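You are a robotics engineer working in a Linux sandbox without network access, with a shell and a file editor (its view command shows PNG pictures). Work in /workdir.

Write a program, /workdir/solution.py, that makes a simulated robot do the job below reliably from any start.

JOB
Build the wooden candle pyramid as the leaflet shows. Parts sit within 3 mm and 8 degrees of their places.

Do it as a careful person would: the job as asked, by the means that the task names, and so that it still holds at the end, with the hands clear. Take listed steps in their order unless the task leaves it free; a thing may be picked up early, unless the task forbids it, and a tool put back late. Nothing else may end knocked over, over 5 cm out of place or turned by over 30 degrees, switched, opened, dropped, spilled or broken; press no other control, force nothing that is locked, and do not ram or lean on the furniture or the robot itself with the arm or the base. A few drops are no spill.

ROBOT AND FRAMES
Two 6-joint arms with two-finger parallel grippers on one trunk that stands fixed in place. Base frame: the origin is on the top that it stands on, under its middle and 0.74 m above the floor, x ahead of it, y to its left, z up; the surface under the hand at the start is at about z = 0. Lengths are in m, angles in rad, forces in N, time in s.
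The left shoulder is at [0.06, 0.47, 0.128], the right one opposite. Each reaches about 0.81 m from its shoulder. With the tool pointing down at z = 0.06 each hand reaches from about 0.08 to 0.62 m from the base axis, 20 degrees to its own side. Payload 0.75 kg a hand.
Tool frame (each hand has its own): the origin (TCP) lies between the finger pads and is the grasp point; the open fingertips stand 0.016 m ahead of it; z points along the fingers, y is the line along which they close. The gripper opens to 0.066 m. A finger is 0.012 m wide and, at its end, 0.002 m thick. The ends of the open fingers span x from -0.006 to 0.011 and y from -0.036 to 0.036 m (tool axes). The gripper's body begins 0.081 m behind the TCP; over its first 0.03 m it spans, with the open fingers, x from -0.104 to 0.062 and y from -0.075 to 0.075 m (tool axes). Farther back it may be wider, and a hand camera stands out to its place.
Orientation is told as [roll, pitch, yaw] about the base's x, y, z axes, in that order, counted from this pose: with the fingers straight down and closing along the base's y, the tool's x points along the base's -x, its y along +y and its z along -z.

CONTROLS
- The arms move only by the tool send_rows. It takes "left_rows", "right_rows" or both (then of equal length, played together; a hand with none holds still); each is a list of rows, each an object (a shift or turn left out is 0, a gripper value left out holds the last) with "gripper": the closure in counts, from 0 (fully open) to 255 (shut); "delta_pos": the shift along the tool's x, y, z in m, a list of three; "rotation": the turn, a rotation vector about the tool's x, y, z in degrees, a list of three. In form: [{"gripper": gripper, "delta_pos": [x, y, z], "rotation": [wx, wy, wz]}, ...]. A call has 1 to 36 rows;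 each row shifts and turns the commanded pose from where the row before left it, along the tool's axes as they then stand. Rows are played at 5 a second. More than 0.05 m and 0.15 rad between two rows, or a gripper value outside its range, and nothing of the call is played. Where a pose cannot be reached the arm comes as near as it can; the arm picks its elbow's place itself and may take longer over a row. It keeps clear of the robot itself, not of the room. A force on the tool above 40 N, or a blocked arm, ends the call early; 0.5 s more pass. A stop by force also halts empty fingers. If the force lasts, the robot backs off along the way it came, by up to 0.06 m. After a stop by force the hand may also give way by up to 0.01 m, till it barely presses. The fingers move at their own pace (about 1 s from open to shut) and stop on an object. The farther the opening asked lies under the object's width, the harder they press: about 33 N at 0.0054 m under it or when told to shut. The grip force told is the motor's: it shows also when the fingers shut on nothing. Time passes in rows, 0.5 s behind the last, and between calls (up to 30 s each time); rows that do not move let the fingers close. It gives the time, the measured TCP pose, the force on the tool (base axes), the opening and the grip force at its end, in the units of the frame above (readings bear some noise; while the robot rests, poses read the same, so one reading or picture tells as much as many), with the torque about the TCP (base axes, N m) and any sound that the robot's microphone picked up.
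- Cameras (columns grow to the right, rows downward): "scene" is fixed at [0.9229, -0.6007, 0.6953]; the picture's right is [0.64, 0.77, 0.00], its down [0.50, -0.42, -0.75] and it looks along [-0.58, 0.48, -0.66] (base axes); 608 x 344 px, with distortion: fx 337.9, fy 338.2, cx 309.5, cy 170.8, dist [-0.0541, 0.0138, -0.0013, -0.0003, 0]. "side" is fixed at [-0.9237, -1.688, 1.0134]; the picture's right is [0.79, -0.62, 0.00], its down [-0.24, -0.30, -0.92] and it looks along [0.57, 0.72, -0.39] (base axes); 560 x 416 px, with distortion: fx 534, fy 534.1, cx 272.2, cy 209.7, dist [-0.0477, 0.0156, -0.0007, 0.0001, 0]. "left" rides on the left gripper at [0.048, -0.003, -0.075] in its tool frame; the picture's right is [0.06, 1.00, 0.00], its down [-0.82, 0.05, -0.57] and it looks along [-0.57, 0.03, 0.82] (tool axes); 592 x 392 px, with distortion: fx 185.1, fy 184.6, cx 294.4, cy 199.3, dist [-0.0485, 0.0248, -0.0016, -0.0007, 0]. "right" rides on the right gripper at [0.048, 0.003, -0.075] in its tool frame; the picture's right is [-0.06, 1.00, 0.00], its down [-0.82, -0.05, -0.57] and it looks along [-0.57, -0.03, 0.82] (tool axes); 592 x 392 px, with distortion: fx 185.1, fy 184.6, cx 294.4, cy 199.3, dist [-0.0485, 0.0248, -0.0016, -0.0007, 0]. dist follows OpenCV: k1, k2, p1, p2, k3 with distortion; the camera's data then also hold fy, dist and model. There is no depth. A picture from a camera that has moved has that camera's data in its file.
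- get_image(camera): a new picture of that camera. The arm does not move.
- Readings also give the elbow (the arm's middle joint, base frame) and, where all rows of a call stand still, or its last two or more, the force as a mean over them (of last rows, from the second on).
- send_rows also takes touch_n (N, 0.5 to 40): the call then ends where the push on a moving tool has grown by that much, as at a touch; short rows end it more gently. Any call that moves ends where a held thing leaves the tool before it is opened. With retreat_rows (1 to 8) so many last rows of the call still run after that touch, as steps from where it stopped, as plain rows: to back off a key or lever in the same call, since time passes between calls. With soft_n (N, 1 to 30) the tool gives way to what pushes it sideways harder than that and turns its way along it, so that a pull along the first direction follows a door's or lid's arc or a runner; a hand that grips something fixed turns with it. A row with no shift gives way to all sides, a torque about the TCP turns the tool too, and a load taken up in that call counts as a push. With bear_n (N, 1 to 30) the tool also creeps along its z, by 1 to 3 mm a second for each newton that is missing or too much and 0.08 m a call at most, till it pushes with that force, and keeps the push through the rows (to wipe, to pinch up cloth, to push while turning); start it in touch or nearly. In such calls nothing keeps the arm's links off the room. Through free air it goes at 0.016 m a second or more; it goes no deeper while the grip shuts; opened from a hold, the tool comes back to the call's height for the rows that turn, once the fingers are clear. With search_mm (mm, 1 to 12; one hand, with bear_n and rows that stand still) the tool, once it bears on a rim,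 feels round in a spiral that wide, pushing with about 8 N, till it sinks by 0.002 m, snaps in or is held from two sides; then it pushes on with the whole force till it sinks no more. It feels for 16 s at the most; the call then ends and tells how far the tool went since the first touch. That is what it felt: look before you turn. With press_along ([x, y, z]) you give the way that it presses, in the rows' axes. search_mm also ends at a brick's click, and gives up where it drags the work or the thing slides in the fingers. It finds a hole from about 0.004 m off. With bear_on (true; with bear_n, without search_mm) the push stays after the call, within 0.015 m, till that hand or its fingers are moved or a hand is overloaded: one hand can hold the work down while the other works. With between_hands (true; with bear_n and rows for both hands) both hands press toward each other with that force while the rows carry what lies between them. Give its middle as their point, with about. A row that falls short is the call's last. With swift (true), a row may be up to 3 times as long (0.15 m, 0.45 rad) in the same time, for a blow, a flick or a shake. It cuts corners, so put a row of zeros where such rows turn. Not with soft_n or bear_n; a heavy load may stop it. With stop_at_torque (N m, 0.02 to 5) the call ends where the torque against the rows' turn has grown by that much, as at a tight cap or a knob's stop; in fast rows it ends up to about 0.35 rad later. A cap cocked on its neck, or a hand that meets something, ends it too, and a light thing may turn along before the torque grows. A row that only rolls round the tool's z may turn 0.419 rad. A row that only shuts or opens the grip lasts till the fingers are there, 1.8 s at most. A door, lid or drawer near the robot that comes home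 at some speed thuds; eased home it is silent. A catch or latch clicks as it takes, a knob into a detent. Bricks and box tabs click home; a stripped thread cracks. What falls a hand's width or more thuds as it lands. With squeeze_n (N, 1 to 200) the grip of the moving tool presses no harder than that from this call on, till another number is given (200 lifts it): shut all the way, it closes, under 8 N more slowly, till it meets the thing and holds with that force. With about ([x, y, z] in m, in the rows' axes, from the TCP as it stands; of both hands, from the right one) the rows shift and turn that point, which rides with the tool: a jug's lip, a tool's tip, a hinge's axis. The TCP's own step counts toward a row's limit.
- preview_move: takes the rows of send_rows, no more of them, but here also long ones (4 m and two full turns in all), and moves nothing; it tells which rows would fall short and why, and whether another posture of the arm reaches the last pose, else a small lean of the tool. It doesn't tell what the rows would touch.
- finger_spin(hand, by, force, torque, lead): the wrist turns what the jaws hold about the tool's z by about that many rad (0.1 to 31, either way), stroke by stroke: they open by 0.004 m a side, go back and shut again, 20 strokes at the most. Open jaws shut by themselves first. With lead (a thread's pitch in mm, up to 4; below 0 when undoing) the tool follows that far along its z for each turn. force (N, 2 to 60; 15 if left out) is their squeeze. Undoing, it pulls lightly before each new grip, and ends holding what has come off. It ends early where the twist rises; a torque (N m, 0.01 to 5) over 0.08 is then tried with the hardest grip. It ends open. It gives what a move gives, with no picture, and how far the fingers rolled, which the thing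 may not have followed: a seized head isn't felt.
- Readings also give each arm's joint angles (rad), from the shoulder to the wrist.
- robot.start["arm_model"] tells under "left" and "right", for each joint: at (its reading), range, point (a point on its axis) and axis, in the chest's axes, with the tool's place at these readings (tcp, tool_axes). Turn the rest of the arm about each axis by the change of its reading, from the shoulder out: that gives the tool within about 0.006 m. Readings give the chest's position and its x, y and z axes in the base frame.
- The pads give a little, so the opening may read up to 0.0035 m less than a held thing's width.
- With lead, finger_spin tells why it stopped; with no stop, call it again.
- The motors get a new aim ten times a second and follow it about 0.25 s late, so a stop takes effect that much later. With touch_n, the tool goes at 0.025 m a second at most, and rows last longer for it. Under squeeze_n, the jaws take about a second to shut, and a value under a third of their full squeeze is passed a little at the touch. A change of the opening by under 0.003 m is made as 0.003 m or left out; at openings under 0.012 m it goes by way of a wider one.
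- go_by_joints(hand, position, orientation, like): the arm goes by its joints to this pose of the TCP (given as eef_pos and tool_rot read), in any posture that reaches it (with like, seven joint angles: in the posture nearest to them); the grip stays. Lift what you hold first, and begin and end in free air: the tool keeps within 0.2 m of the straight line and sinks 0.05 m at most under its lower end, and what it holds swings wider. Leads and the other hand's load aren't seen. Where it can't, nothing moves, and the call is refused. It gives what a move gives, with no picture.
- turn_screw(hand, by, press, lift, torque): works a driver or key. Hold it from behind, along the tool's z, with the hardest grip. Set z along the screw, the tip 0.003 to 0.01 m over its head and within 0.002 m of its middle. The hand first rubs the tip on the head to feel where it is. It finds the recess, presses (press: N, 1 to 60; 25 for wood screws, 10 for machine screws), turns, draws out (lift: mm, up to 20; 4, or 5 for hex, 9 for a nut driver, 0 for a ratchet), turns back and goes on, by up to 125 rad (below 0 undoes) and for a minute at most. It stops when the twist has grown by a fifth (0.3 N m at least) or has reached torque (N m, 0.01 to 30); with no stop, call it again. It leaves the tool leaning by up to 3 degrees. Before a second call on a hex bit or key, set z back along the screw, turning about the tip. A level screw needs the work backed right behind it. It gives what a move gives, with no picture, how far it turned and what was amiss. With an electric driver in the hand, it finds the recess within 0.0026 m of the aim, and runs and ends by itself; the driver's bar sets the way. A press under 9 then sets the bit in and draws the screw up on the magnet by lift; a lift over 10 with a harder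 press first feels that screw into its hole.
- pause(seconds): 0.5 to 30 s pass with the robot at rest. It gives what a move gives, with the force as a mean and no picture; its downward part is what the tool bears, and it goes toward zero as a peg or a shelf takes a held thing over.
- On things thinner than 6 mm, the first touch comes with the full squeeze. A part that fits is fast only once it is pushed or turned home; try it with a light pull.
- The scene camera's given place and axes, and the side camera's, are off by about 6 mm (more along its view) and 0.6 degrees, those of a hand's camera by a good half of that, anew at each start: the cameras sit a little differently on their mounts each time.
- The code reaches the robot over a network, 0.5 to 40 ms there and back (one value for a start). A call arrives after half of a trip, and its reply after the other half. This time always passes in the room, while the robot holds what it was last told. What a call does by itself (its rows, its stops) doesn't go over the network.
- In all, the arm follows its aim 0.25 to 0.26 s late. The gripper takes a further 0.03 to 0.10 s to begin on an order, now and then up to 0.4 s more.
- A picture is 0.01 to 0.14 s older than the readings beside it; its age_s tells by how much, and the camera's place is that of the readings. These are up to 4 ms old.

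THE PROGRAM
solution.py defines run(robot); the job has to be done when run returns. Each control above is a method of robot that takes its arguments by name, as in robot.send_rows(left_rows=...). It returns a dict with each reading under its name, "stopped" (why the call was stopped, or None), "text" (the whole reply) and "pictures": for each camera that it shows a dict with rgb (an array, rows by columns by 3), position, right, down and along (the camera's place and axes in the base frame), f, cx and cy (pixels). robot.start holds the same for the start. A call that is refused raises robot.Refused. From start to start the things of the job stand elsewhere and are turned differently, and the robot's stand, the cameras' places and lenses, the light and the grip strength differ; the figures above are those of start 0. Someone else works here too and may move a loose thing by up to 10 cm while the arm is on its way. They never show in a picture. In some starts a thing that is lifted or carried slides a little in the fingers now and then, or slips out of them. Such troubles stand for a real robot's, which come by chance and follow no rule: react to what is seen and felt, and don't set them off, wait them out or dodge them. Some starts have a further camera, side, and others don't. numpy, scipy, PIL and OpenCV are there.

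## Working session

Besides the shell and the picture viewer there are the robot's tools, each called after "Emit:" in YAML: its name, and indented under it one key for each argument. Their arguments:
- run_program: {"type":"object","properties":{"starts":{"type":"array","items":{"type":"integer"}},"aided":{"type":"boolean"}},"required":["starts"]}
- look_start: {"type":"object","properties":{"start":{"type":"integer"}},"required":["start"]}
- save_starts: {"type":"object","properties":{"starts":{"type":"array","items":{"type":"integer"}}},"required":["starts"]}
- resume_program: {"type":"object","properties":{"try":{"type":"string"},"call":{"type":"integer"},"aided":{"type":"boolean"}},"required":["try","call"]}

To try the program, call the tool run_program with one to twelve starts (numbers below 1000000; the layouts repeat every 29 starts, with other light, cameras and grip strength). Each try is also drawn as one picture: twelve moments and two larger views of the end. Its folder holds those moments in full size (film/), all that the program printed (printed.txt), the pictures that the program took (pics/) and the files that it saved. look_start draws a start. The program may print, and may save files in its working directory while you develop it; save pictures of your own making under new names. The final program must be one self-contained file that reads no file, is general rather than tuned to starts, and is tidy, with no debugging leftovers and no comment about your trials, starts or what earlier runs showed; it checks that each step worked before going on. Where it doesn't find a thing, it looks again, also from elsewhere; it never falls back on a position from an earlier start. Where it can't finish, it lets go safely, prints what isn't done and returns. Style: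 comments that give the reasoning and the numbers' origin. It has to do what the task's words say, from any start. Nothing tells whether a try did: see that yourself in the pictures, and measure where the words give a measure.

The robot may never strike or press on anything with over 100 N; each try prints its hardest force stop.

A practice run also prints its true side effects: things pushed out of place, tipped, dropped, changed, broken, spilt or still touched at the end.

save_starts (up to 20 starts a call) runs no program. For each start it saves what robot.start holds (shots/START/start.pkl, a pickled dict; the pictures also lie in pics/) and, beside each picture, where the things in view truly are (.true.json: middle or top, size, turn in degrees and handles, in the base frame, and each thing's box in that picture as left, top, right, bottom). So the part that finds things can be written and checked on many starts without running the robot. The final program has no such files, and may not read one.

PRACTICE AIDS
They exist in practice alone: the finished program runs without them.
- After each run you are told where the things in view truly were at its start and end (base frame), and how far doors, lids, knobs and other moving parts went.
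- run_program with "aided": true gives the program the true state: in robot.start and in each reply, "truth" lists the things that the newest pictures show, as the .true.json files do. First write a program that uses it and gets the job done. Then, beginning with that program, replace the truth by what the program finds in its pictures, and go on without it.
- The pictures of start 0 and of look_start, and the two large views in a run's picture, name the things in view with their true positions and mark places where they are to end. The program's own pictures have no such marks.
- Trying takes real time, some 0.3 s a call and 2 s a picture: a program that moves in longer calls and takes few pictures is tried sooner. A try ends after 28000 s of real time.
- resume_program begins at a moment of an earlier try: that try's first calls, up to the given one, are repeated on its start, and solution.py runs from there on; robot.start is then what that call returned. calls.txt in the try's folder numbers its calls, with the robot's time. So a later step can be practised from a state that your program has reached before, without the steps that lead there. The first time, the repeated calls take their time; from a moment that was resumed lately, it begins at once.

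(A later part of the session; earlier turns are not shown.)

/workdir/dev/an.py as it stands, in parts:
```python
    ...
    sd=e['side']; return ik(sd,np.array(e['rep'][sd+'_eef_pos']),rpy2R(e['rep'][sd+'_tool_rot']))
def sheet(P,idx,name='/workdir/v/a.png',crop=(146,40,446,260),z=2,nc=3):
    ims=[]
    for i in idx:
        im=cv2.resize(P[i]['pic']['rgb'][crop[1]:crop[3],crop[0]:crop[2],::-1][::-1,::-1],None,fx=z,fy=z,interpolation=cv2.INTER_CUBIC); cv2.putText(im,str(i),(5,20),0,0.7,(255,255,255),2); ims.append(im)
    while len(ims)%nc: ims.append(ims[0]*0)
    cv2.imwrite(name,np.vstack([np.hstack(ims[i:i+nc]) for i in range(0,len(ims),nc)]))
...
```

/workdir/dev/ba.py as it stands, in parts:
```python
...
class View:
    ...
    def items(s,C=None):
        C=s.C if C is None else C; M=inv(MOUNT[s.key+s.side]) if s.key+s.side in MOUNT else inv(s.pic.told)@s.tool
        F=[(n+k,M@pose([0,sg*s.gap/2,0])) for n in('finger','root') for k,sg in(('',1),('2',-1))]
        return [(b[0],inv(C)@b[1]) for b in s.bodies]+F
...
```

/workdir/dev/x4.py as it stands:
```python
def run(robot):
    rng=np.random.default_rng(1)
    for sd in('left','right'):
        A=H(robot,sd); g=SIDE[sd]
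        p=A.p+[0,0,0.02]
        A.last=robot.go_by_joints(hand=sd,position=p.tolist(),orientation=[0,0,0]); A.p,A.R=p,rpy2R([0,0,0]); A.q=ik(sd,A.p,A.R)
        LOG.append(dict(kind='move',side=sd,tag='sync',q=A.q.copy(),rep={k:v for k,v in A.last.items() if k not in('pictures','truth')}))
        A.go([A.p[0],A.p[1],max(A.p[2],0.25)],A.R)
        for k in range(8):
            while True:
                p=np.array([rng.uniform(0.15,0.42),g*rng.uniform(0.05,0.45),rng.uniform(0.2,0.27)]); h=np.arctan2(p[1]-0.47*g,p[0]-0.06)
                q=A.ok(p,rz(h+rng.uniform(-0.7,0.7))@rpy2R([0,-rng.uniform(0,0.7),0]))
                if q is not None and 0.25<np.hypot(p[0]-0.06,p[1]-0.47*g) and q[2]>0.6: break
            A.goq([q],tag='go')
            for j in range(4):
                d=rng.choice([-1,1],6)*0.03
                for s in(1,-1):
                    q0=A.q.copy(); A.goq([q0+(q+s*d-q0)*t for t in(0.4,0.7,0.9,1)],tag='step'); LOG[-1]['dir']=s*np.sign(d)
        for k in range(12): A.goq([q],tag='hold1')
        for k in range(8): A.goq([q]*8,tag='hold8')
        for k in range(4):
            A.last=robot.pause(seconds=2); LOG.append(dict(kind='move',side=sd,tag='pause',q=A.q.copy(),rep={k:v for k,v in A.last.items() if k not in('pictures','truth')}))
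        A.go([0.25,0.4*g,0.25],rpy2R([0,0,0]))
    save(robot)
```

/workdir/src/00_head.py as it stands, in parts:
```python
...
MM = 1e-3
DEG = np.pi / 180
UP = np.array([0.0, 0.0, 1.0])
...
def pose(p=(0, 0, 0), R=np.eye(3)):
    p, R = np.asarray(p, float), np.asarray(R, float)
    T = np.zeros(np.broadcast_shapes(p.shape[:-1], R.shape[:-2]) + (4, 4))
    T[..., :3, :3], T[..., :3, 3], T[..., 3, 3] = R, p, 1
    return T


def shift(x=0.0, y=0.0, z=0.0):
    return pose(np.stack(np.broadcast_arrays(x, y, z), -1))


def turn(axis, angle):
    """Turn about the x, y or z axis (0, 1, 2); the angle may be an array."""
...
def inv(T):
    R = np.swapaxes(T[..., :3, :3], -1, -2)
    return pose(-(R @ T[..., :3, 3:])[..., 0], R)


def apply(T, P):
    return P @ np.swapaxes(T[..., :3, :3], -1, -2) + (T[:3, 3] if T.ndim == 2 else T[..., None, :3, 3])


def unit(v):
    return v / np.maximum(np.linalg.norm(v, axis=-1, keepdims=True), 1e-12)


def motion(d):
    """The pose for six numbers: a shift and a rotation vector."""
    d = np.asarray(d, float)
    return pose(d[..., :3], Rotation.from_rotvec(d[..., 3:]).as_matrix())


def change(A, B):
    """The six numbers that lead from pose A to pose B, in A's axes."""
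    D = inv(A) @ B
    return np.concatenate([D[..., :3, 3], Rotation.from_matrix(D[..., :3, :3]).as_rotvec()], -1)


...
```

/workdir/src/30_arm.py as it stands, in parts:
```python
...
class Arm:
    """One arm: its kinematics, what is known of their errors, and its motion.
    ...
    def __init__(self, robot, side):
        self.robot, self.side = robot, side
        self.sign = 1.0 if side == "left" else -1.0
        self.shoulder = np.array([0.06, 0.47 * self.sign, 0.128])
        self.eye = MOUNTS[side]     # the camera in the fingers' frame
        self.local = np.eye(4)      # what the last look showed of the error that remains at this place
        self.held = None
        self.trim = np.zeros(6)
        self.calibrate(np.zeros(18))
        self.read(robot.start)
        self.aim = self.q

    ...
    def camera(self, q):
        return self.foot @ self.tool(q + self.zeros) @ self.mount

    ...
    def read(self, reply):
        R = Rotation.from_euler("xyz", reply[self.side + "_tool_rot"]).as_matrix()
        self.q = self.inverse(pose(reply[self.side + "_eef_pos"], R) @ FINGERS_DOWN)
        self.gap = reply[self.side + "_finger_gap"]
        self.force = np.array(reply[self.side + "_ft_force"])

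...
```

```bash
cd /workdir; cat > src/10_shape.py <<'E'
# ---------------------------------------------------------------------------- solids

class Shape:
    """A solid given in mm: lathes (centre, profile of (radius, height) from bottom to top), convex hulls
    (their corners) and marks (outlines of holes in level faces). It knows its edges, what it hides from an
    eye, and how far points are from it."""

    STEP = 2.5   # mm between edge points
    CELL = 0.5   # mm, grid of the lathes' distance tables
    PAD = 30.0   # mm by which these tables reach beyond the lathe

    def __init__(self, lathes=(), hulls=(), marks=()):
        self.rows, self.cones, self.flanks = [], [], []
        self.tables, self.planes = [], []
        for centre, profile in lathes:
            self.add_lathe(centre, np.array(profile, float))
        for corners in hulls:
            self.add_hull(np.array(corners, float))
        for outline in marks:
            for a, b in zip(np.array(outline, float), np.roll(outline, 1, 0)):
                self.add_line(a, b, UP, UP, mark=True)
        rows = np.vstack(self.rows)
        self.points, self.tangents, self.normal1, self.normal2 = rows[:, :3] * MM, rows[:, 3:6], rows[:, 6:9], rows[:, 9:12]
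        self.crease = ((self.normal1 * self.normal2).sum(1) < 0.72) | (rows[:, 12] > 0)  # over 44 degrees shows
        self.cones = np.reshape(self.cones, (-1, 6)) * MM
        self.flanks = np.reshape(self.flanks, (-1, 7)) * [MM, MM, MM, MM, 1, 1, 1]
        self.middle = (self.points.min(0) + self.points.max(0)) / 2
        self.radius = np.linalg.norm(self.points - self.middle, axis=1).max() + 2 * MM

    def add_line(self, a, b, normal1, normal2, mark=False):
        n = max(1, round(np.linalg.norm(b - a) / self.STEP))
        along = (np.arange(n)[:, None] + 0.5) / n
        self.rows.append(np.c_[a + along * (b - a), np.tile(np.r_[unit(b - a), normal1, normal2, mark], (n, 1))])

    def add_lathe(self, centre, profile):
        sides = np.diff(profile, axis=0)
        normals = np.vstack([[0, 1], unit(sides[:, ::-1] * [1, -1]), [0, 1]])
        for i, (r, z) in enumerate(profile):
            if r > 0.3:
                n = int(np.clip(2 * np.pi * r / self.STEP, 16, 110))
                angle = (np.arange(n) + 0.5 * (i % 2)) * 2 * np.pi / n
                c, s, one = np.cos(angle), np.sin(angle), np.ones(n)
                faces = [np.c_[m[0] * c, m[0] * s, m[1] * one] for m in normals[i:i + 2]]
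                self.rows.append(np.c_[centre[0] + r * c, centre[1] + r * s, z * one, -s, c, 0 * c, faces[0], faces[1], 0 * c])
        for start, side, normal in zip(profile, sides, normals[1:]):
            self.cones.append([*centre, *start, *(start + side)])
            n = max(1, round(np.linalg.norm(side) / self.STEP)) if normal[0] > 0.05 else 0
            self.flanks += [[*centre, *(start + (k + 0.5) / n * side), *normal, way] for k in range(n) for way in (-1, 1)]
        low = profile[:, 1].min() - self.PAD
        cells = np.round((np.vstack([[0, profile[0, 1]], profile, [0, profile[-1, 1]]]) - [0, low]) / self.CELL).astype(np.int32)
        free = np.ones(cells.max(0)[::-1] + int(self.PAD / self.CELL), np.uint8)
        cv2.fillPoly(free, [cells], 0)
        self.tables.append((np.r_[centre, low] * MM, cv2.distanceTransform(free, cv2.DIST_L2, 5) * self.CELL * MM))

    def add_hull(self, corners):
        planes = ConvexHull(corners).equations
        planes = np.array([p for i, p in enumerate(planes) if not np.isclose(planes[:i], p, atol=2e-3).all(1).any()])
        self.planes.append(planes * [1, 1, 1, MM])
        on = np.abs(corners @ planes[:, :3].T + planes[:, 3]) < 0.02
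        for i in range(len(corners)):
            for j in range(i):
                shared = planes[on[i] & on[j], :3]
                if len(shared) > 1:
                    self.add_line(corners[i], corners[j], shared[0], shared[1])

    def edges(self, eye):
        """Edge points that face the eye: places, directions, outward normals, and which are outlines."""
        sight = eye - self.points
        front1, front2 = (sight * self.normal1).sum(1) > 0, (sight * self.normal2).sum(1) > 0
        outline = front1 != front2
        shown = outline | (self.crease & front1)
        x, y, r, z, nr, nz, way = self.flanks.T  # a lathe's flank shows where the sight line grazes it
        graze = (nr * r - nz * (eye[2] - z)) / (nr * np.hypot(eye[0] - x, eye[1] - y) + 1e-12)
        angle = np.arctan2(eye[1] - y, eye[0] - x) + way * np.arccos(np.clip(graze, -1, 1))
        c, s, keep = np.cos(angle), np.sin(angle), np.abs(graze) < 1
        return (np.vstack([self.points[shown], np.c_[x + r * c, y + r * s, z][keep]]),
                np.vstack([self.tangents[shown], np.c_[-nz * c, -nz * s, nr][keep]]),
                np.vstack([unit(self.normal1 + self.normal2)[shown], np.c_[nr * c, nr * s, nz][keep]]),
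                np.r_[outline[shown], np.ones(keep.sum(), bool)])

    def hides(self, eye, points):
        """Which points lie behind the solid (by over 0.8 mm, so that its own edges still show)."""
        hidden = np.zeros(len(points), bool)
        far = np.linalg.norm(points - eye, axis=1)
        rays, middle = (points - eye) / far[:, None], self.middle - eye
        along = rays @ middle
        near = (middle @ middle - along ** 2 < self.radius ** 2) & (along - self.radius < far)
        if not near.any():
            return hidden
        rays, far = rays[near], far[near, None] - 0.8 * MM
        hit = np.zeros(len(rays), bool)
        dx, dy, dz = rays.T[:, :, None]
        with np.errstate(all="ignore"):
            level = self.cones[:, 3] == self.cones[:, 5]
            x, y, r0, z0, r1, z1 = self.cones[level].T
            t = (z0 - eye[2]) / dz
            r = np.hypot(eye[0] - x + t * dx, eye[1] - y + t * dy)
            hit |= ((t > 0) & (t < far) & ((r - r0) * (r - r1) < 0)).any(1)
            x, y, r0, z0, r1, z1 = self.cones[~level].T
            ox, oy, slope = eye[0] - x, eye[1] - y, (r1 - r0) / (z1 - z0)
            r = r0 + slope * (eye[2] - z0)
            a, b = dx * dx + dy * dy - (slope * dz) ** 2, ox * dx + oy * dy - r * slope * dz
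            root = np.sqrt(b * b - a * (ox * ox + oy * oy - r * r))
            for t in ((-b - root) / a, (-b + root) / a):
                z = eye[2] + t * dz
                hit |= ((t > 0) & (t < far) & ((z - z0) * (z - z1) < 0)).any(1)
            for planes in self.planes:
                rate = rays @ planes[:, :3].T
                t = -(planes[:, :3] @ eye + planes[:, 3] + 0.02 * MM) / rate
                enter, leave = np.where(rate < 0, t, 0).max(1), np.where(rate >= 0, t, 9).min(1)
                hit |= (enter < leave) & (enter < far[:, 0])
        hidden[near] = hit
        return hidden

    def distance(self, points):
        """Distance from the solid: zero or less inside, and never more than the true one."""
        best = np.full(len(points), np.inf)
        for origin, table in self.tables:
            p = (points - origin) / (self.CELL * MM)
            cell = np.stack([p[:, 2], np.hypot(p[:, 0], p[:, 1])])
            inside = np.clip(np.round(cell), 0, np.array(table.shape)[:, None] - 1).astype(int)
            beyond = np.hypot(*(cell - inside)) * self.CELL * MM
            best = np.minimum(best, np.hypot(table[inside[0], inside[1]], beyond))
        for planes in self.planes:
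            best = np.minimum(best, (points @ planes[:, :3].T + planes[:, 3]).max(1))
        return best


def circle(radius, count, first=0.0):
    angles = first + np.arange(count) * 2 * np.pi / count
    return np.c_[radius * np.cos(angles), radius * np.sin(angles)]


def prism(outline, z0, z1):
    return np.array([(x, y, z) for z in (z0, z1) for x, y in outline], float)


def rectangle(x0, x1, y0, y1):
    return [(x0, y0), (x1, y0), (x1, y1), (x0, y1)]


def level(outline, z):
    return np.array([(x, y, z) for x, y in outline], float)


def tube(outer, inner, bottom, top):
    return [(outer, bottom), (outer, top), (inner, top), (inner, bottom + 0.1), (0, bottom + 0.1)]


def solid(*profile):
    """A lathe about the origin, closed at both ends."""
    return (0, 0), [(0, profile[0][1]), *profile, (0, profile[-1][1])]


E
cat > src/12_parts.py <<'E'
# Sizes in mm, measured by fitting these solids to close pictures. Each part stands on z = 0.
SOCKETS, CUPS, RINGS = circle(68, 3), circle(83, 3, np.pi / 3), circle(30, 3)
SHAPES = {
    "base": Shape([solid((101, 0), (103, 5), (103, 12.3), (100, 18.1)), ((0, 0), [(2.5, 18.1), (2.5, 25.6), (0, 25.6)])]
                  + [(c, tube(12.9, 8.05, 18.1, 31)) for c in SOCKETS]
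                  + [(c, [(16, 18.1), (16, 19)] + tube(10.15, 7.05, 19, 30)) for c in CUPS]),
    "turntable": Shape([solid((46, 10), (46, 16.2)), solid((4.05, 16.2), (4.05, 150)), solid((12, 0), (12, 10))]
                       + [(c, tube(12.4, 9.1, 16.2, 22)) for c in RINGS]),
    "tree": Shape([solid((8.2, 0), (8.2, 9), (11.7, 9.6), (11.9, 18.1), (9.6, 22.9), (10.05, 30.2), (8.2, 32.8), (0.6, 52))]),
    "snowman": Shape([solid((8.5, 0), (8.5, 8.2), (7.2, 10), (11.6, 16.1), (11.6, 24.4), (7.1, 30.6), (8.5, 34.2),
                            (8.8, 43.6), (8.9, 44.1), (5.3, 44.1), (5.3, 52))]),
    "bell": Shape([solid((8, 0), (8, 8), (11.7, 9.9), (12.1, 12.5), (9.5, 19.3), (9.4, 33.6), (7.1, 39.3), (2.9, 41.7),
                         (4, 45.6), (2, 48))]),
    "pillar": Shape([solid((7.7, 0), (7.8, 15.8), (7.2, 23.7), (6.5, 35.6), (7.7, 48), (7.9, 85), (6.1, 92.2), (7.95, 99.7),
                           (7.95, 108.6), (3.8, 108.6), (3.8, 122))]),
    "candle": Shape([solid((6.7, 0), (6.7, 63.2), (3.5, 68), (1.5, 70))]),
    "yoke": Shape([solid((21, 0), (21, 14))],
                  [apply(turn(2, k * 120 * DEG), prism(rectangle(10, 81.1, -10.9, 10.9), 0, 11.5)) for k in range(3)],
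                  [level(circle(4.9, 16), 14)] + [level(c + circle(4.75, 16), 11.5) for c in SOCKETS]),
    "hub": Shape([solid((31, 14), (31, 40)), ((0, 0), tube(8.5, 4.3, 40, 48)), solid((14, 0), (14, 14))], (),
                 [apply(turn(2, k * 60 * DEG), level(rectangle(16, 26.5, -2.7, 2.7), 40)) for k in range(6)]),
    "rack": Shape([((x, y), tube(12.75, 8.7, 8, 17.8)) for x in (-30, 30) for y in (-60, 0, 60)],
                  [prism(rectangle(-51.7, 51.7, -84.7, 84.7), 0, 8)]),
}

# A finger from its tip back to the gripper's body, with y counted from the plane of its pad.
BLADE = np.array([(8.2, 0, 17.5), (-1.25, 0, 17.5), (18.4, 6, -31.6), (-26.2, 6.8, -56), (18.4, 21, -31.6), (-26.2, 29, -56)])
FINGER = np.array([(8.6, -0.4, 18), (-1.7, -0.4, 18), (8.6, 2.6, 18), (-1.7, 2.6, 18), (19, 5.5, -31), (-27, 6, -56),
                   (19, 22, -31), (-27, 30, -56), (23, 5, -83), (-21, 5, -83), (23, 43, -83), (-21, 43, -83), (22, 42, -46), (-21, 42, -46)])
SHAPES["blades"] = Shape(hulls=[(BLADE + [0, 33, 0]) * [1, s, 1] for s in (-1, 1)])
FINGERS = [(s, Shape(hulls=[FINGER * [1, s, 1]])) for s in (-1, 1)]
PALM = Shape(hulls=[prism(rectangle(-30, 30, -55, 55), -200, -81), prism(rectangle(-104, 0, -24, 24), -125, -85),
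                    prism(rectangle(0, 62, -20, 20), -110, -80)])


class Body:
    """A thing on the table (T is its pose) or in a hand (grip is its pose in the fingers' frame)."""

    def __init__(self, kind, T):
        self.kind, self.shape, self.T = kind, SHAPES[kind], T
        self.holder = self.grip = None
        self.seated = False

    @property
    def place(self):
        return self.holder.hand() @ self.grip if self.holder else self.T

    @property
    def own(self):
        """The pose that fits work on."""
        return self.grip if self.holder else self.T

    @own.setter
    def own(self, T):
        if self.holder:
            self.grip = T
        else:
            self.T = T


E
cat > src/20_vision.py <<'E'
# ---------------------------------------------------------------------------- seeing

TABLE_COLOUR = np.array([110.0, 150.0, 122.0])  # pictures are balanced so that the green top has this colour
RANDOM = np.random.default_rng(0)


def cross_matrix(p):
    return np.cross(np.eye(3), p)


def spread(frame, mm, degrees):
    """Turns standard normal numbers into small motions of a body: with these deviations along and about the
    axes of `frame`, which is given in the body's axes."""
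    R, p = frame[:3, :3], frame[:3, 3]
    sizes = np.r_[np.broadcast_to(mm, 3) * MM, np.broadcast_to(degrees, 3) * DEG]
    return np.block([[R, cross_matrix(p) @ R], [np.zeros((3, 3)), R]]) * sizes


def upright_spread(T, mm, degrees, about=(0, 0, 0)):
    """The same with the base frame's axes, for a body at T, turning about a point of the body."""
    return spread(pose(about, T[:3, :3].T), mm, degrees)


class View:
    """A picture from a hand's camera, with the camera's pose C and what stood in its way."""

    def __init__(self, arm, picture, bodies, other):
        self.arm, self.q, self.bodies, self.mate = arm, arm.q, bodies, None
        self.f, self.c = np.array([picture["f"], picture["fy"]]), np.array([picture["cx"], picture["cy"]])
        self.lens = np.array(picture["dist"], float)
        rgb = np.asarray(picture["rgb"], np.float32)
        self.size = np.array(rgb.shape[1::-1])
        some = rgb[:220:4, ::4].reshape(-1, 3)  # the fingers fill the rest
        green = some[(some[:, 1] > 1.06 * some[:, 0]) & (some[:, 1] > some[:, 2]) & (some[:, 1] > 45)]
        if len(green) > 600:
            arm.gain = TABLE_COLOUR / np.median(green, 0)
        self.image = rgb * arm.gain.astype(np.float32)
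        self.fields = {}
        self.C = self.expected = arm.camera(arm.q)
        # A calibrated arm's error at the work, 0.12 m before the camera.
        self.spread = spread(shift(z=0.12), 0.6, 0.2)
        self.other_hand = other.hand()
        self.near_screens = [(shape, inv(arm.eye) @ shift(y=s * arm.gap / 2)) for s, shape in FINGERS]
        self.far_screens = [(shape, shift(y=s * other.gap / 2)) for s, shape in FINGERS] + [(PALM, np.eye(4))]

    @property
    def hand(self):
        return self.C @ inv(self.arm.eye)

    def seen(self, body):
        """The body's pose in the camera's frame."""
        if body.holder is self.arm:
            return inv(self.arm.eye) @ body.grip
        if body.holder:
            return inv(self.C) @ (self.mate.hand if self.mate else self.other_hand) @ body.grip
        return inv(self.C) @ body.T

    def project(self, P):
        x, y = (P[..., i] / np.maximum(P[..., 2], 1e-4) for i in (0, 1))
        k1, k2, p1, p2, _ = self.lens
        r2 = np.minimum(x * x + y * y, 4)
        radial = 1 + r2 * (k1 + r2 * k2)
        return np.stack([x * radial + 2 * p1 * x * y + p2 * (r2 + 2 * x * x),
                         y * radial + p1 * (r2 + 2 * y * y) + 2 * p2 * x * y], -1) * self.f + self.c

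    def covers(self, P, uv):
        """Within the picture, less its far corners, where the lens model no longer holds."""
        return (P[:, 2] > 0.02) & (np.hypot(P[:, 0], P[:, 1]) < 1.35 * P[:, 2]) & ((uv > 4) & (uv < self.size - 5)).all(1)

    def unhidden(self, P, bodies):
        other = inv(self.C) @ (self.mate.hand if self.mate else self.other_hand)
        screens = [(b.shape, self.seen(b)) for b in bodies] + [(shape, other @ T) for shape, T in self.far_screens]
        free = np.ones(len(P), bool)
        for shape, T in self.near_screens + screens:
            T = inv(T)
            free[free] = ~shape.hides(T[:3, 3], apply(T, P[free]))
        return free

    def edges(self, bodies, screens=None):
        """For each body the edge points that should show: body point, pixel, normal in the picture (outward
        on outlines), whether it is an outline, and a weight."""
        parts = []
        for k, body in enumerate(bodies):
            T = self.seen(body)
            points, tangents, outward, outline = body.shape.edges(inv(T)[:3, 3])
            parts.append(np.c_[points, apply(T, points), tangents @ T[:3, :3].T, outward @ T[:3, :3].T, outline, np.full(len(points), k)])
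        rows = np.vstack(parts)
        rows = rows[self.covers(rows[:, 3:6], self.project(rows[:, 3:6]))]
        screens = self.bodies if screens is None else screens
        rows = rows[self.unhidden(rows[:, 3:6], list(bodies) + [b for b in screens if b not in bodies])]
        P = rows[:, 3:6]
        uv = self.project(P)
        along = self.project(P + Shape.STEP * MM * rows[:, 6:9]) - uv
        normal = unit(along[:, ::-1] * [-1, 1])
        normal *= np.where(((self.project(P + 1e-4 * rows[:, 9:12]) - uv) * normal).sum(1) < 0, -1, 1)[:, None]
        weight = np.minimum(np.linalg.norm(along, axis=1) / 3, 1)  # points closer than 3 px tell the same
        i, j = cKDTree(uv).query_pairs(3.6, output_type="ndarray").T
        across = np.abs(((uv[j] - uv[i]) * normal[i]).sum(1))
        blurred = (across > 0.7) & (across < 2.6) & (np.abs((normal[i] * normal[j]).sum(1)) > 0.8)
        weight[np.union1d(i[blurred], j[blurred])] *= 0.2  # edges this close run together in the picture
        return [(rows[m, :3], uv[m], normal[m], rows[m, 12] > 0, weight[m]) for m in rows[:, 13] == np.arange(len(bodies))[:, None]]

    def sample(self, image, uv, how=cv2.INTER_LINEAR):
        uv = uv.astype(np.float32)
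        return cv2.remap(image, uv[..., 0], uv[..., 1], how, borderMode=cv2.BORDER_REPLICATE)

    def steps(self, uv, normal, reach):
        """The four strongest colour steps across each edge point: their offsets (px) and strengths."""
        offsets = np.arange(-reach - 1.5, reach + 1.51, 0.5)
        line = uv[:, None] + offsets[:, None] * normal[:, None]
        profile = sum(self.sample(self.image, line + k * normal[:, None, ::-1] * [-1, 1], cv2.INTER_CUBIC) for k in (-1, 0, 1)) / 3
        slope = np.sqrt(((profile[:, 2:] - profile[:, :-2]) ** 2).mean(2))
        a, b, c = slope[:, :-2], slope[:, 1:-1], slope[:, 2:]
        strength = np.where((b > a) & (b >= c), b, 0)
        at = offsets[2:-2] + 0.25 * (a - c) / np.minimum(a - 2 * b + c, -1e-6)
        order = np.argsort(-strength, axis=1)[:, :4]
        return np.take_along_axis(at, order, 1), np.take_along_axis(strength, order, 1)

    def field(self, kind, blur):
        """Per pixel: the edges' doubled direction (which averages out in clutter) and the likeness to a kind's colour."""
        if "edges" not in self.fields:
            smooth = cv2.GaussianBlur(self.image, (0, 0), 0.9)
            gx, gy = cv2.Sobel(smooth, -1, 1, 0) / 8, cv2.Sobel(smooth, -1, 0, 1) / 8
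            xx, xy, yy = (gx * gx).sum(2), (gx * gy).sum(2), (gy * gy).sum(2)
            self.fields["edges"] = np.dstack([xx - yy, 2 * xy]) / (xx + yy + 120)[..., None]
        if (kind, blur) not in self.fields:
            edges = cv2.GaussianBlur(self.fields["edges"], (0, 0), blur) * np.float32(np.hypot(1, blur / 1.5))
            self.fields[kind, blur] = np.dstack([edges, cv2.GaussianBlur(self.likeness(kind), (0, 0), blur)])
        return self.fields[kind, blur]

    def likeness(self, kind):
        if kind not in self.fields:
            self.fields[kind] = likeness(kind, cv2.GaussianBlur(self.image, (0, 0), 0.7))
        return self.fields[kind]


def soft(x):
    return np.clip(0.5 + 0.5 * x, 0, 1)


def likeness(kind, image):
    """How well each pixel suits a kind of thing, 0 to 1."""
    r, g, b = np.log(np.moveaxis(image, -1, 0) + 12)
    if kind == "blades":
        return soft((4.2 - g) / 0.25)
    return soft((r - g + 0.08) / 0.1) * soft((r - 4.1) / 0.2)


def search(views, body, motions, starts=None, count=700):
    """Random search for a body about its pose, or about each of several, with normal numbers put through
    `motions`. It narrows in from a blurred picture to a sharp one and returns the best score."""
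    results = []
    for start in [body.own] if starts is None else starts:
        body.own = start
        sights, size = [], 1.0
        for view in views:
            (points, uv, normal, outline, weight), = view.edges([body])
            if len(points) > 5:
                some = RANDOM.choice(len(points), min(len(points), 110), replace=False, p=weight / weight.sum())
                T = view.seen(body)
                sights.append((view, T, points[some], normal[some], outline[some], weight.sum() ** 0.5))
                moved = view.project(apply(T @ motion(RANDOM.normal(size=(20, 6)) @ motions.T), points[some]))
                size = max(size, np.median(np.abs(moved - uv[some])) * 1.5)
        best, scale, top = np.zeros((1, 6)), 1.0, -1.0
        while sights and scale * size > 0.45:
            blur = 5.0 if scale * size > 12 else 2.5 if scale * size > 4 else 1.0
            n = count if scale == 1 else count // 3
            tries = np.vstack([best, best[RANDOM.integers(len(best), size=n)] + scale * RANDOM.normal(size=(n, 6))])
            moves, score = motion(tries @ motions.T), -0.004 * (tries ** 2).sum(1)
            for view, T, points, normal, outline, share in sights:
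                uv, field = view.project(apply(T @ moves, points)), view.field(body.kind, blur)
                value = view.sample(field, uv)
                value = (value[..., 0] * (normal[:, 0] ** 2 - normal[:, 1] ** 2) + value[..., 1] * 2 * normal[:, 0] * normal[:, 1]).mean(1)
                if outline.any():
                    across = normal[outline] * (1 + blur)
                    inner, outer = (view.sample(field, uv[:, outline] + s * across)[..., 2].mean(1) for s in (-1, 1))
                    value += 0.6 * inner - 0.3 * outer
                score += value * share / sum(s[-1] for s in sights)
            order = np.argsort(-score)
            best, top, scale = tries[order[:6]], score[order[0]], scale * 0.4
        results.append((top, start @ motion(motions @ best[0])))
    results.sort(key=lambda r: -r[0])
    body.own = results[0][1]
    return results


def fit(views, free, stages=((5, 2.0), (3, 1.2), (3, 0.9))):
    """Fit bodies and cameras to the edges in the pictures.

    free maps each body to its spread about its present pose, or to (pose, spread). Each stage gives how far
    edges are sought and their scale in px. Returns for each body the share of its edges that were found and
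    their number; view.firmness tells how well each camera is pinned down."""
    bodies = list(free)
    priors = [p if isinstance(p, tuple) else (b.own, p) for b, p in free.items()] + [(v.expected, v.spread) for v in views]
    slot = {item: np.arange(6 * k, 6 * k + 6) for k, item in enumerate(bodies + list(views))}
    weights = [np.linalg.inv(S @ S.T) for _, S in priors]
    for reach, scale in stages:
        matches = [(view, body, points, uv, normal, weight, *view.steps(uv, normal, reach))
                   for view in views for body, (points, uv, normal, _, weight) in zip(bodies, view.edges(bodies)) if len(points) > 2]
        for _ in range(3):
            A, b = np.zeros((6 * len(slot), 6 * len(slot))), np.zeros(6 * len(slot))
            found = {body: np.zeros(2) for body in bodies}
            for view in views:
                view.firmness = np.zeros((6, 6))
            for view, body, points, uv, normal, weight, offsets, strength in matches:
                T = view.seen(body)
                P = apply(T, points)
                miss = offsets - ((view.project(P) - uv) * normal).sum(1)[:, None]
                trust = strength ** 2 / (strength ** 2 + 100) / (1 + (miss / scale) ** 2) ** 2
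                pick = np.arange(len(P)), (trust * strength ** 0.3).argmax(1)
                miss, trust = miss[pick], trust[pick] * weight
                found[body] += trust.sum(), weight.sum()
                g = normal * view.f / P[:, 2:]
                g = np.c_[g, -(g * P[:, :2]).sum(1) / P[:, 2]]  # px of miss per m in the camera's frame

                def lever(frame):
                    g_there = g @ frame[:3, :3]
                    return np.c_[g_there, np.cross(apply(inv(frame), P), g_there)]

                columns = {body: lever(T)}
                if body.holder is not view.arm:
                    columns[view] = -lever(np.eye(4))
                    view.firmness += columns[view].T @ (columns[view] * trust[:, None]) / scale ** 2
                    if body.holder and view.mate in slot:
                        columns[view.mate] = lever(inv(view.C) @ view.mate.C)
                J, at = np.hstack(list(columns.values())), np.concatenate([slot[item] for item in columns])
                A[np.ix_(at, at)] += J.T @ (J * trust[:, None]) / scale ** 2
                b[at] += J.T @ (trust * miss) / scale ** 2
            now = [body.own for body in bodies] + [view.C for view in views]
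            for at, T, (T0, _), W in zip(slot.values(), now, priors, weights):
                A[np.ix_(at, at)] += W
                b[at] -= W @ change(T0, T)
            moves = motion(np.linalg.solve(A, b).reshape(-1, 6))
            for body, move in zip(bodies, moves):
                body.own = body.own @ move
            for view, move in zip(views, moves[len(bodies):]):
                view.C = view.C @ move
    return {body: (hit / max(total, 1), total) for body, (hit, total) in found.items()}


E
sed -i 's/        self.held = None/        self.held = None\n        self.gain = np.ones(3)      # colour balance of its camera/' src/30_arm.py
cat > dev/dbg.py <<'E'
def draw(view,bodies=None,z=2,crop=(146,40,446,260),text=''):
    im=cv2.resize(np.clip(view.image,0,255).astype(np.uint8)[:,:,::-1],None,fx=z,fy=z,interpolation=cv2.INTER_CUBIC)
    bodies=list(view.bodies if bodies is None else bodies)
    if bodies:
        for e in view.edges(bodies):
            for u in e[1]: cv2.circle(im,tuple(np.round(((u+.5)*z-.5)*4).astype(int)),3 if z<3 else 4,(255,0,0),-1,cv2.LINE_AA,2)
    if crop: im=im[int(crop[1]*z):int(crop[3]*z),int(crop[0]*z):int(crop[2]*z)]
    im=im[::-1,::-1].copy(); cv2.putText(im,str(text),(4,16),0,0.5,(0,0,0),3); cv2.putText(im,str(text),(4,16),0,0.5,(255,255,255),1); return im
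def tile(ims,nc=3,name='/workdir/v/a.png'):
    ims=list(ims); h=max(i.shape[0] for i in ims); w=max(i.shape[1] for i in ims)
    ims=[np.pad(i,((0,h-i.shape[0]),(0,w-i.shape[1]),(0,0))) for i in ims]
    while len(ims)%nc: ims.append(ims[0]*0)
    cv2.imwrite(name,np.vstack([np.hstack(ims[i:i+nc]) for i in range(0,len(ims),nc)]))
E
cat > dev/load.py <<'E'
import glob,pickle,time,sys
for _f in sorted(glob.glob('/workdir/src/*.py')): exec(compile(open(_f).read(),_f,'exec'))
exec(open('/workdir/dev/dbg.py').read())
np.set_printoptions(precision=2,suppress=True,linewidth=200)
class Fake:
    def __init__(s,start): s.start=start
def shot(s): return Fake(pickle.load(open(f'/workdir/shots/{s}/start.pkl','rb')))
E
cat > /tmp/a.py <<'E'
exec(open('/workdir/dev/load.py').read())
ims=[];R=[]
for s in range(40):
    rb=shot(s); A=[Arm(rb,sd) for sd in('left','right')]
    for a,o in(A,A[::-1]):
        t=time.time(); v=View(a,rb.start['pictures'][a.side],[],o); v.near_screens=[]
        b=Body('blades',None); b.holder=a; b.grip=np.eye(4); S=spread(a.eye,4,0.4)
        sc=search([v],b,S)[0][0]; r=fit([v],{b:(np.eye(4),S)})
        d=change(a.eye,inv(b.grip)@a.eye); e=(inv(b.grip)@a.eye)[:3,3]-a.eye[:3,3]; R.append(np.r_[e*1e3,d[3:]/DEG,sc,r[b][0]])
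        if s<3 or r[b][0]<0.45: print(s,a.side,R[-1],time.time()-t); ims.append(draw(v,[b],2,(146,150,446,330),s))
R=np.array(R); print(R.mean(0),R.std(0),R.min(0))
tile(ims[:12])
E
python3 /tmp/a.py
```

```text
0 left [-0.97  2.01 -4.43 -0.02  0.22  0.12  0.7   0.35] 0.05545330047607422
0 right [ 0.58 -1.65  0.15 -0.15 -0.07  0.01  0.72  0.39] 0.05141639709472656
1 left [ 1.25 -0.15  0.79 -0.15 -0.06  0.31  0.71  0.3 ] 0.05062150955200195
1 right [-2.21  2.36 -1.12 -0.16 -0.12  0.05  0.76  0.36] 0.05046820640563965
2 left [ 4.06 -2.16 -4.28 -0.38  0.06  0.12  0.76  0.32] 0.050545454025268555
2 right [-1.38  1.45 -0.64 -0.16 -0.01 -0.16  0.8   0.33] 0.0517735481262207
3 left [ 0.8   0.54 -1.03 -0.22  0.11  0.19  0.69  0.31] 0.05097246170043945
3 right [-5.05  0.04  7.78 -0.33 -0.03  0.    0.63  0.43] 0.04989790916442871
4 left [-1.51 -2.1   3.79 -0.8   0.29  0.43  0.81  0.4 ] 0.046614885330200195
4 right [-3.67  3.13  2.8  -0.53  0.1   0.48  0.75  0.37] 0.05083966255187988
5 left [ 3.9   2.23  1.27  0.03  0.07 -0.31  0.84  0.27] 0.054729461669921875
5 right [-3.06 -2.08  3.72 -0.09 -0.3   0.17  0.75  0.34] 0.04816150665283203
6 left [-2.92 -0.18  3.28 -0.32  0.31 -0.    0.7   0.27] 0.051369667053222656
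6 right [ 4.42 -1.86 -4.63 -0.12  0.06  0.27  0.76  0.31] 0.05012392997741699
7 left [-3.28  0.51  4.74 -0.43  0.19  0.05  0.8   0.36] 0.04572129249572754
7 right [-3.62  0.08  1.77 -0.05 -0.38  0.24  0.71  0.3 ] 0.04439353942871094
8 left [ 0.6  -1.02 -3.84 -0.03  0.31  0.16  0.7   0.32] 0.044927358627319336
8 right [ 1.5  -0.66  4.22 -0.1  -0.27  0.07  0.81  0.32] 0.05013585090637207
9 left [-1.91  1.11  1.91 -0.21  0.03 -0.13  0.68  0.3 ] 0.05372762680053711
9 right [ 3.07  0.31  0.95  0.25 -0.16  0.09  0.76  0.29] 0.049935102462768555
10 left [-3.68 -0.64  0.48  0.26 -0.25  0.05  0.74  0.31] 0.05049276351928711
10 right [-1.13  0.08 -0.94 -0.43  0.01 -0.35  0.83  0.38] 0.053502559661865234
11 left [-2.58  2.58  6.34 -0.29  0.29  0.15  0.62  0.4 ] 0.05248856544494629
11 right [ 3.59 -2.1  -4.85 -0.16 -0.1   0.26  0.76  0.32] 0.04953265190124512
12 left [-6.89  5.15  6.49 -0.26 -0.13  0.01  0.64  0.34] 0.04984784126281738
12 right [-1.37 -1.05 -1.5  -0.3  -0.22  0.13  0.77  0.34] 0.0537264347076416
13 left [-4.15 -2.78 -0.55 -0.47  0.26  0.22  0.75  0.35] 0.04677176475524902
13 right [ 1.57  3.77 -2.42 -0.18 -0.07  0.23  0.82  0.33] 0.048964738845825195
14 left [-3.16 -1.34  8.5  -0.36  0.04 -0.01  0.71  0.44] 0.04957246780395508
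14 right [ 1.25  0.91  2.93 -0.37 -0.08  0.2   0.75  0.35] 0.05032539367675781
15 left [-1.97 -1.88  4.55 -0.26  0.39 -0.02  0.72  0.38] 0.04970240592956543
15 right [-2.71 -0.08  3.78 -0.37 -0.17  0.21  0.79  0.33] 0.04990887641906738
16 left [-2.63  0.82  4.89 -0.07  0.13 -0.01  0.7   0.3 ] 0.047873735427856445
16 right [ 1.4  -2.32  0.21 -0.27 -0.09  0.51  0.72  0.31] 0.05190253257751465
17 left [ 0.59  2.25 -2.08 -0.11  0.29  0.14  0.79  0.31] 0.05084347724914551
17 right [-1.76  0.46  3.34 -0.22  0.29  0.23  0.77  0.4 ] 0.044651031494140625
18 left [ 5.14 -0.79 -3.89 -0.24  0.15 -0.28  0.7   0.36] 0.04856610298156738
18 right [ 1.8   0.35 -1.93 -0.34 -0.03 -0.28  0.76  0.33] 0.04866909980773926
19 left [-4.71 -0.86  4.71 -0.32  0.28  0.01  0.64  0.4 ] 0.04876351356506348
19 right [ 0.56 -0.15 -0.12 -0.31 -0.12  0.02  0.69  0.35] 0.05054330825805664
20 left [ 0.93  2.26  2.04 -0.03  0.21 -0.18  0.71  0.4 ] 0.051320791244506836
20 right [-4.79 -0.97  3.24 -0.34 -0.29 -0.04  0.68  0.39] 0.04836249351501465
21 left [ 0.21  3.78  1.87 -0.27  0.13  0.35  0.72  0.34] 0.043904781341552734
21 right [ 3.47  0.75 -1.6  -0.21  0.2   0.14  0.76  0.37] 0.04984259605407715
22 left [ 0.98 -0.22 -5.79 -0.06 -0.29  0.02  0.74  0.31] 0.04835247993469238
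22 right [ 1.74 -0.83  1.55 -0.38 -0.14  0.38  0.78  0.33] 0.04673337936401367
23 left [ 3.39 -1.7  -0.22 -0.2   0.1   0.11  0.84  0.31] 0.0460817813873291
23 right [-2.17  3.1   3.22 -0.11 -0.31  0.16  0.84  0.28] 0.04950547218322754
24 left [ 2.19  1.97 -3.82  0.05 -0.1   0.03  0.84  0.3 ] 0.04140496253967285
24 right [-0.56 -1.46 -1.02 -0.08 -0.29 -0.26  0.77  0.37] 0.04156208038330078
25 left [-2.05  3.95  5.28 -0.45  0.42  0.09  0.83  0.39] 0.041419029235839844
25 right [-0.42  0.96  5.26 -0.1  -0.12  0.12  0.7   0.34] 0.04609990119934082
26 left [-0.12  3.82  0.83  0.04  0.05  0.21  0.78  0.34] 0.0403292179107666
26 right [ 0.58 -2.56 -2.77 -0.01 -0.18  0.01  0.76  0.34] 0.04471588134765625
27 left [ 0.79 -1.71  0.2  -0.15  0.34  0.19  0.76  0.31] 0.04559946060180664
27 right [-0.21  1.9   3.01  0.08 -0.37  0.36  0.82  0.28] 0.043076276779174805
28 left [-1.16 -1.94  2.25 -0.43 -0.02  0.26  0.74  0.35] 0.048104286193847656
28 right [ 0.22  1.35  1.3   0.04 -0.14  0.5   0.72  0.34] 0.04782724380493164
29 left [-0.3  -0.59  0.28 -0.17  0.13  0.4   0.81  0.35] 0.043721914291381836
29 right [-1.37  1.69  0.21  0.01 -0.18 -0.1   0.77  0.31] 0.0479738712310791
30 left [ 4.02 -1.23  0.23  0.07  0.07 -0.13  0.74  0.25] 0.04318714141845703
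30 right [ 0.48 -0.81  1.63 -0.32 -0.15 -0.05  0.73  0.35] 0.04096269607543945
31 left [-0.04  0.7  -4.74 -0.07  0.02  0.13  0.76  0.32] 0.042530059814453125
31 right [ 2.42  2.06 -2.03 -0.15  0.09 -0.01  0.76  0.32] 0.0407412052154541
32 left [ 0.21 -2.46 -2.11 -0.2   0.08 -0.13  0.71  0.36] 0.045581817626953125
32 right [ 3.53 -0.75 -7.35 -0.23 -0.28  0.12  0.69  0.35] 0.04127812385559082
33 left [ 0.28 -0.58  3.65 -0.18  0.22  0.23  0.75  0.37] 0.04812788963317871
33 right [ 0.34 -0.71 -2.85 -0.31 -0.08  0.19  0.7   0.32] 0.04644012451171875
34 left [ 1.33  2.67 -1.93 -0.    0.15  0.12  0.77  0.33] 0.04851555824279785
34 right [-0.74 -3.33  1.87 -0.23  0.03  0.39  0.86  0.37] 0.04313778877258301
35 left [ 1.25  2.45  4.73 -0.21  0.27 -0.35  0.73  0.4 ] 0.046706199645996094
35 right [-6.55  2.97  5.18 -0.52 -0.25  0.16  0.56  0.4 ] 0.04105377197265625
36 left [-3.35  2.15  2.78 -0.34  0.26  0.04  0.79  0.38] 0.04250168800354004
36 right [ 4.91 -3.19 -2.12 -0.05  0.14 -0.1   0.72  0.3 ] 0.04215383529663086
37 left [-2.65 -0.77  1.84 -0.55 -0.04  0.09  0.75  0.36] 0.04900240898132324
37 right [ 2.39 -2.27  1.17 -0.36 -0.03  0.05  0.79  0.34] 0.04639863967895508
38 left [-1.91 -2.33 -2.61 -0.32  0.07 -0.11  0.73  0.31] 0.047788143157958984
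38 right [ 2.68  4.72  2.67 -0.18 -0.09  0.35  0.8   0.34] 0.04457664489746094
39 left [-1.03 -1.45  0.6   0.02 -0.26  0.2   0.71  0.32] 0.04966616630554199
39 right [ 3.33  1.14 -3.48  0.03  0.21  0.44  0.8   0.36] 0.04764866828918457
[-0.22  0.21  0.72 -0.2   0.01  0.1   0.75  0.34] [2.67 1.99 3.31 0.18 0.2  0.19 0.05 0.04] [-6.89 -3.33 -7.35 -0.8  -0.38 -0.35  0.56  0.25]
```

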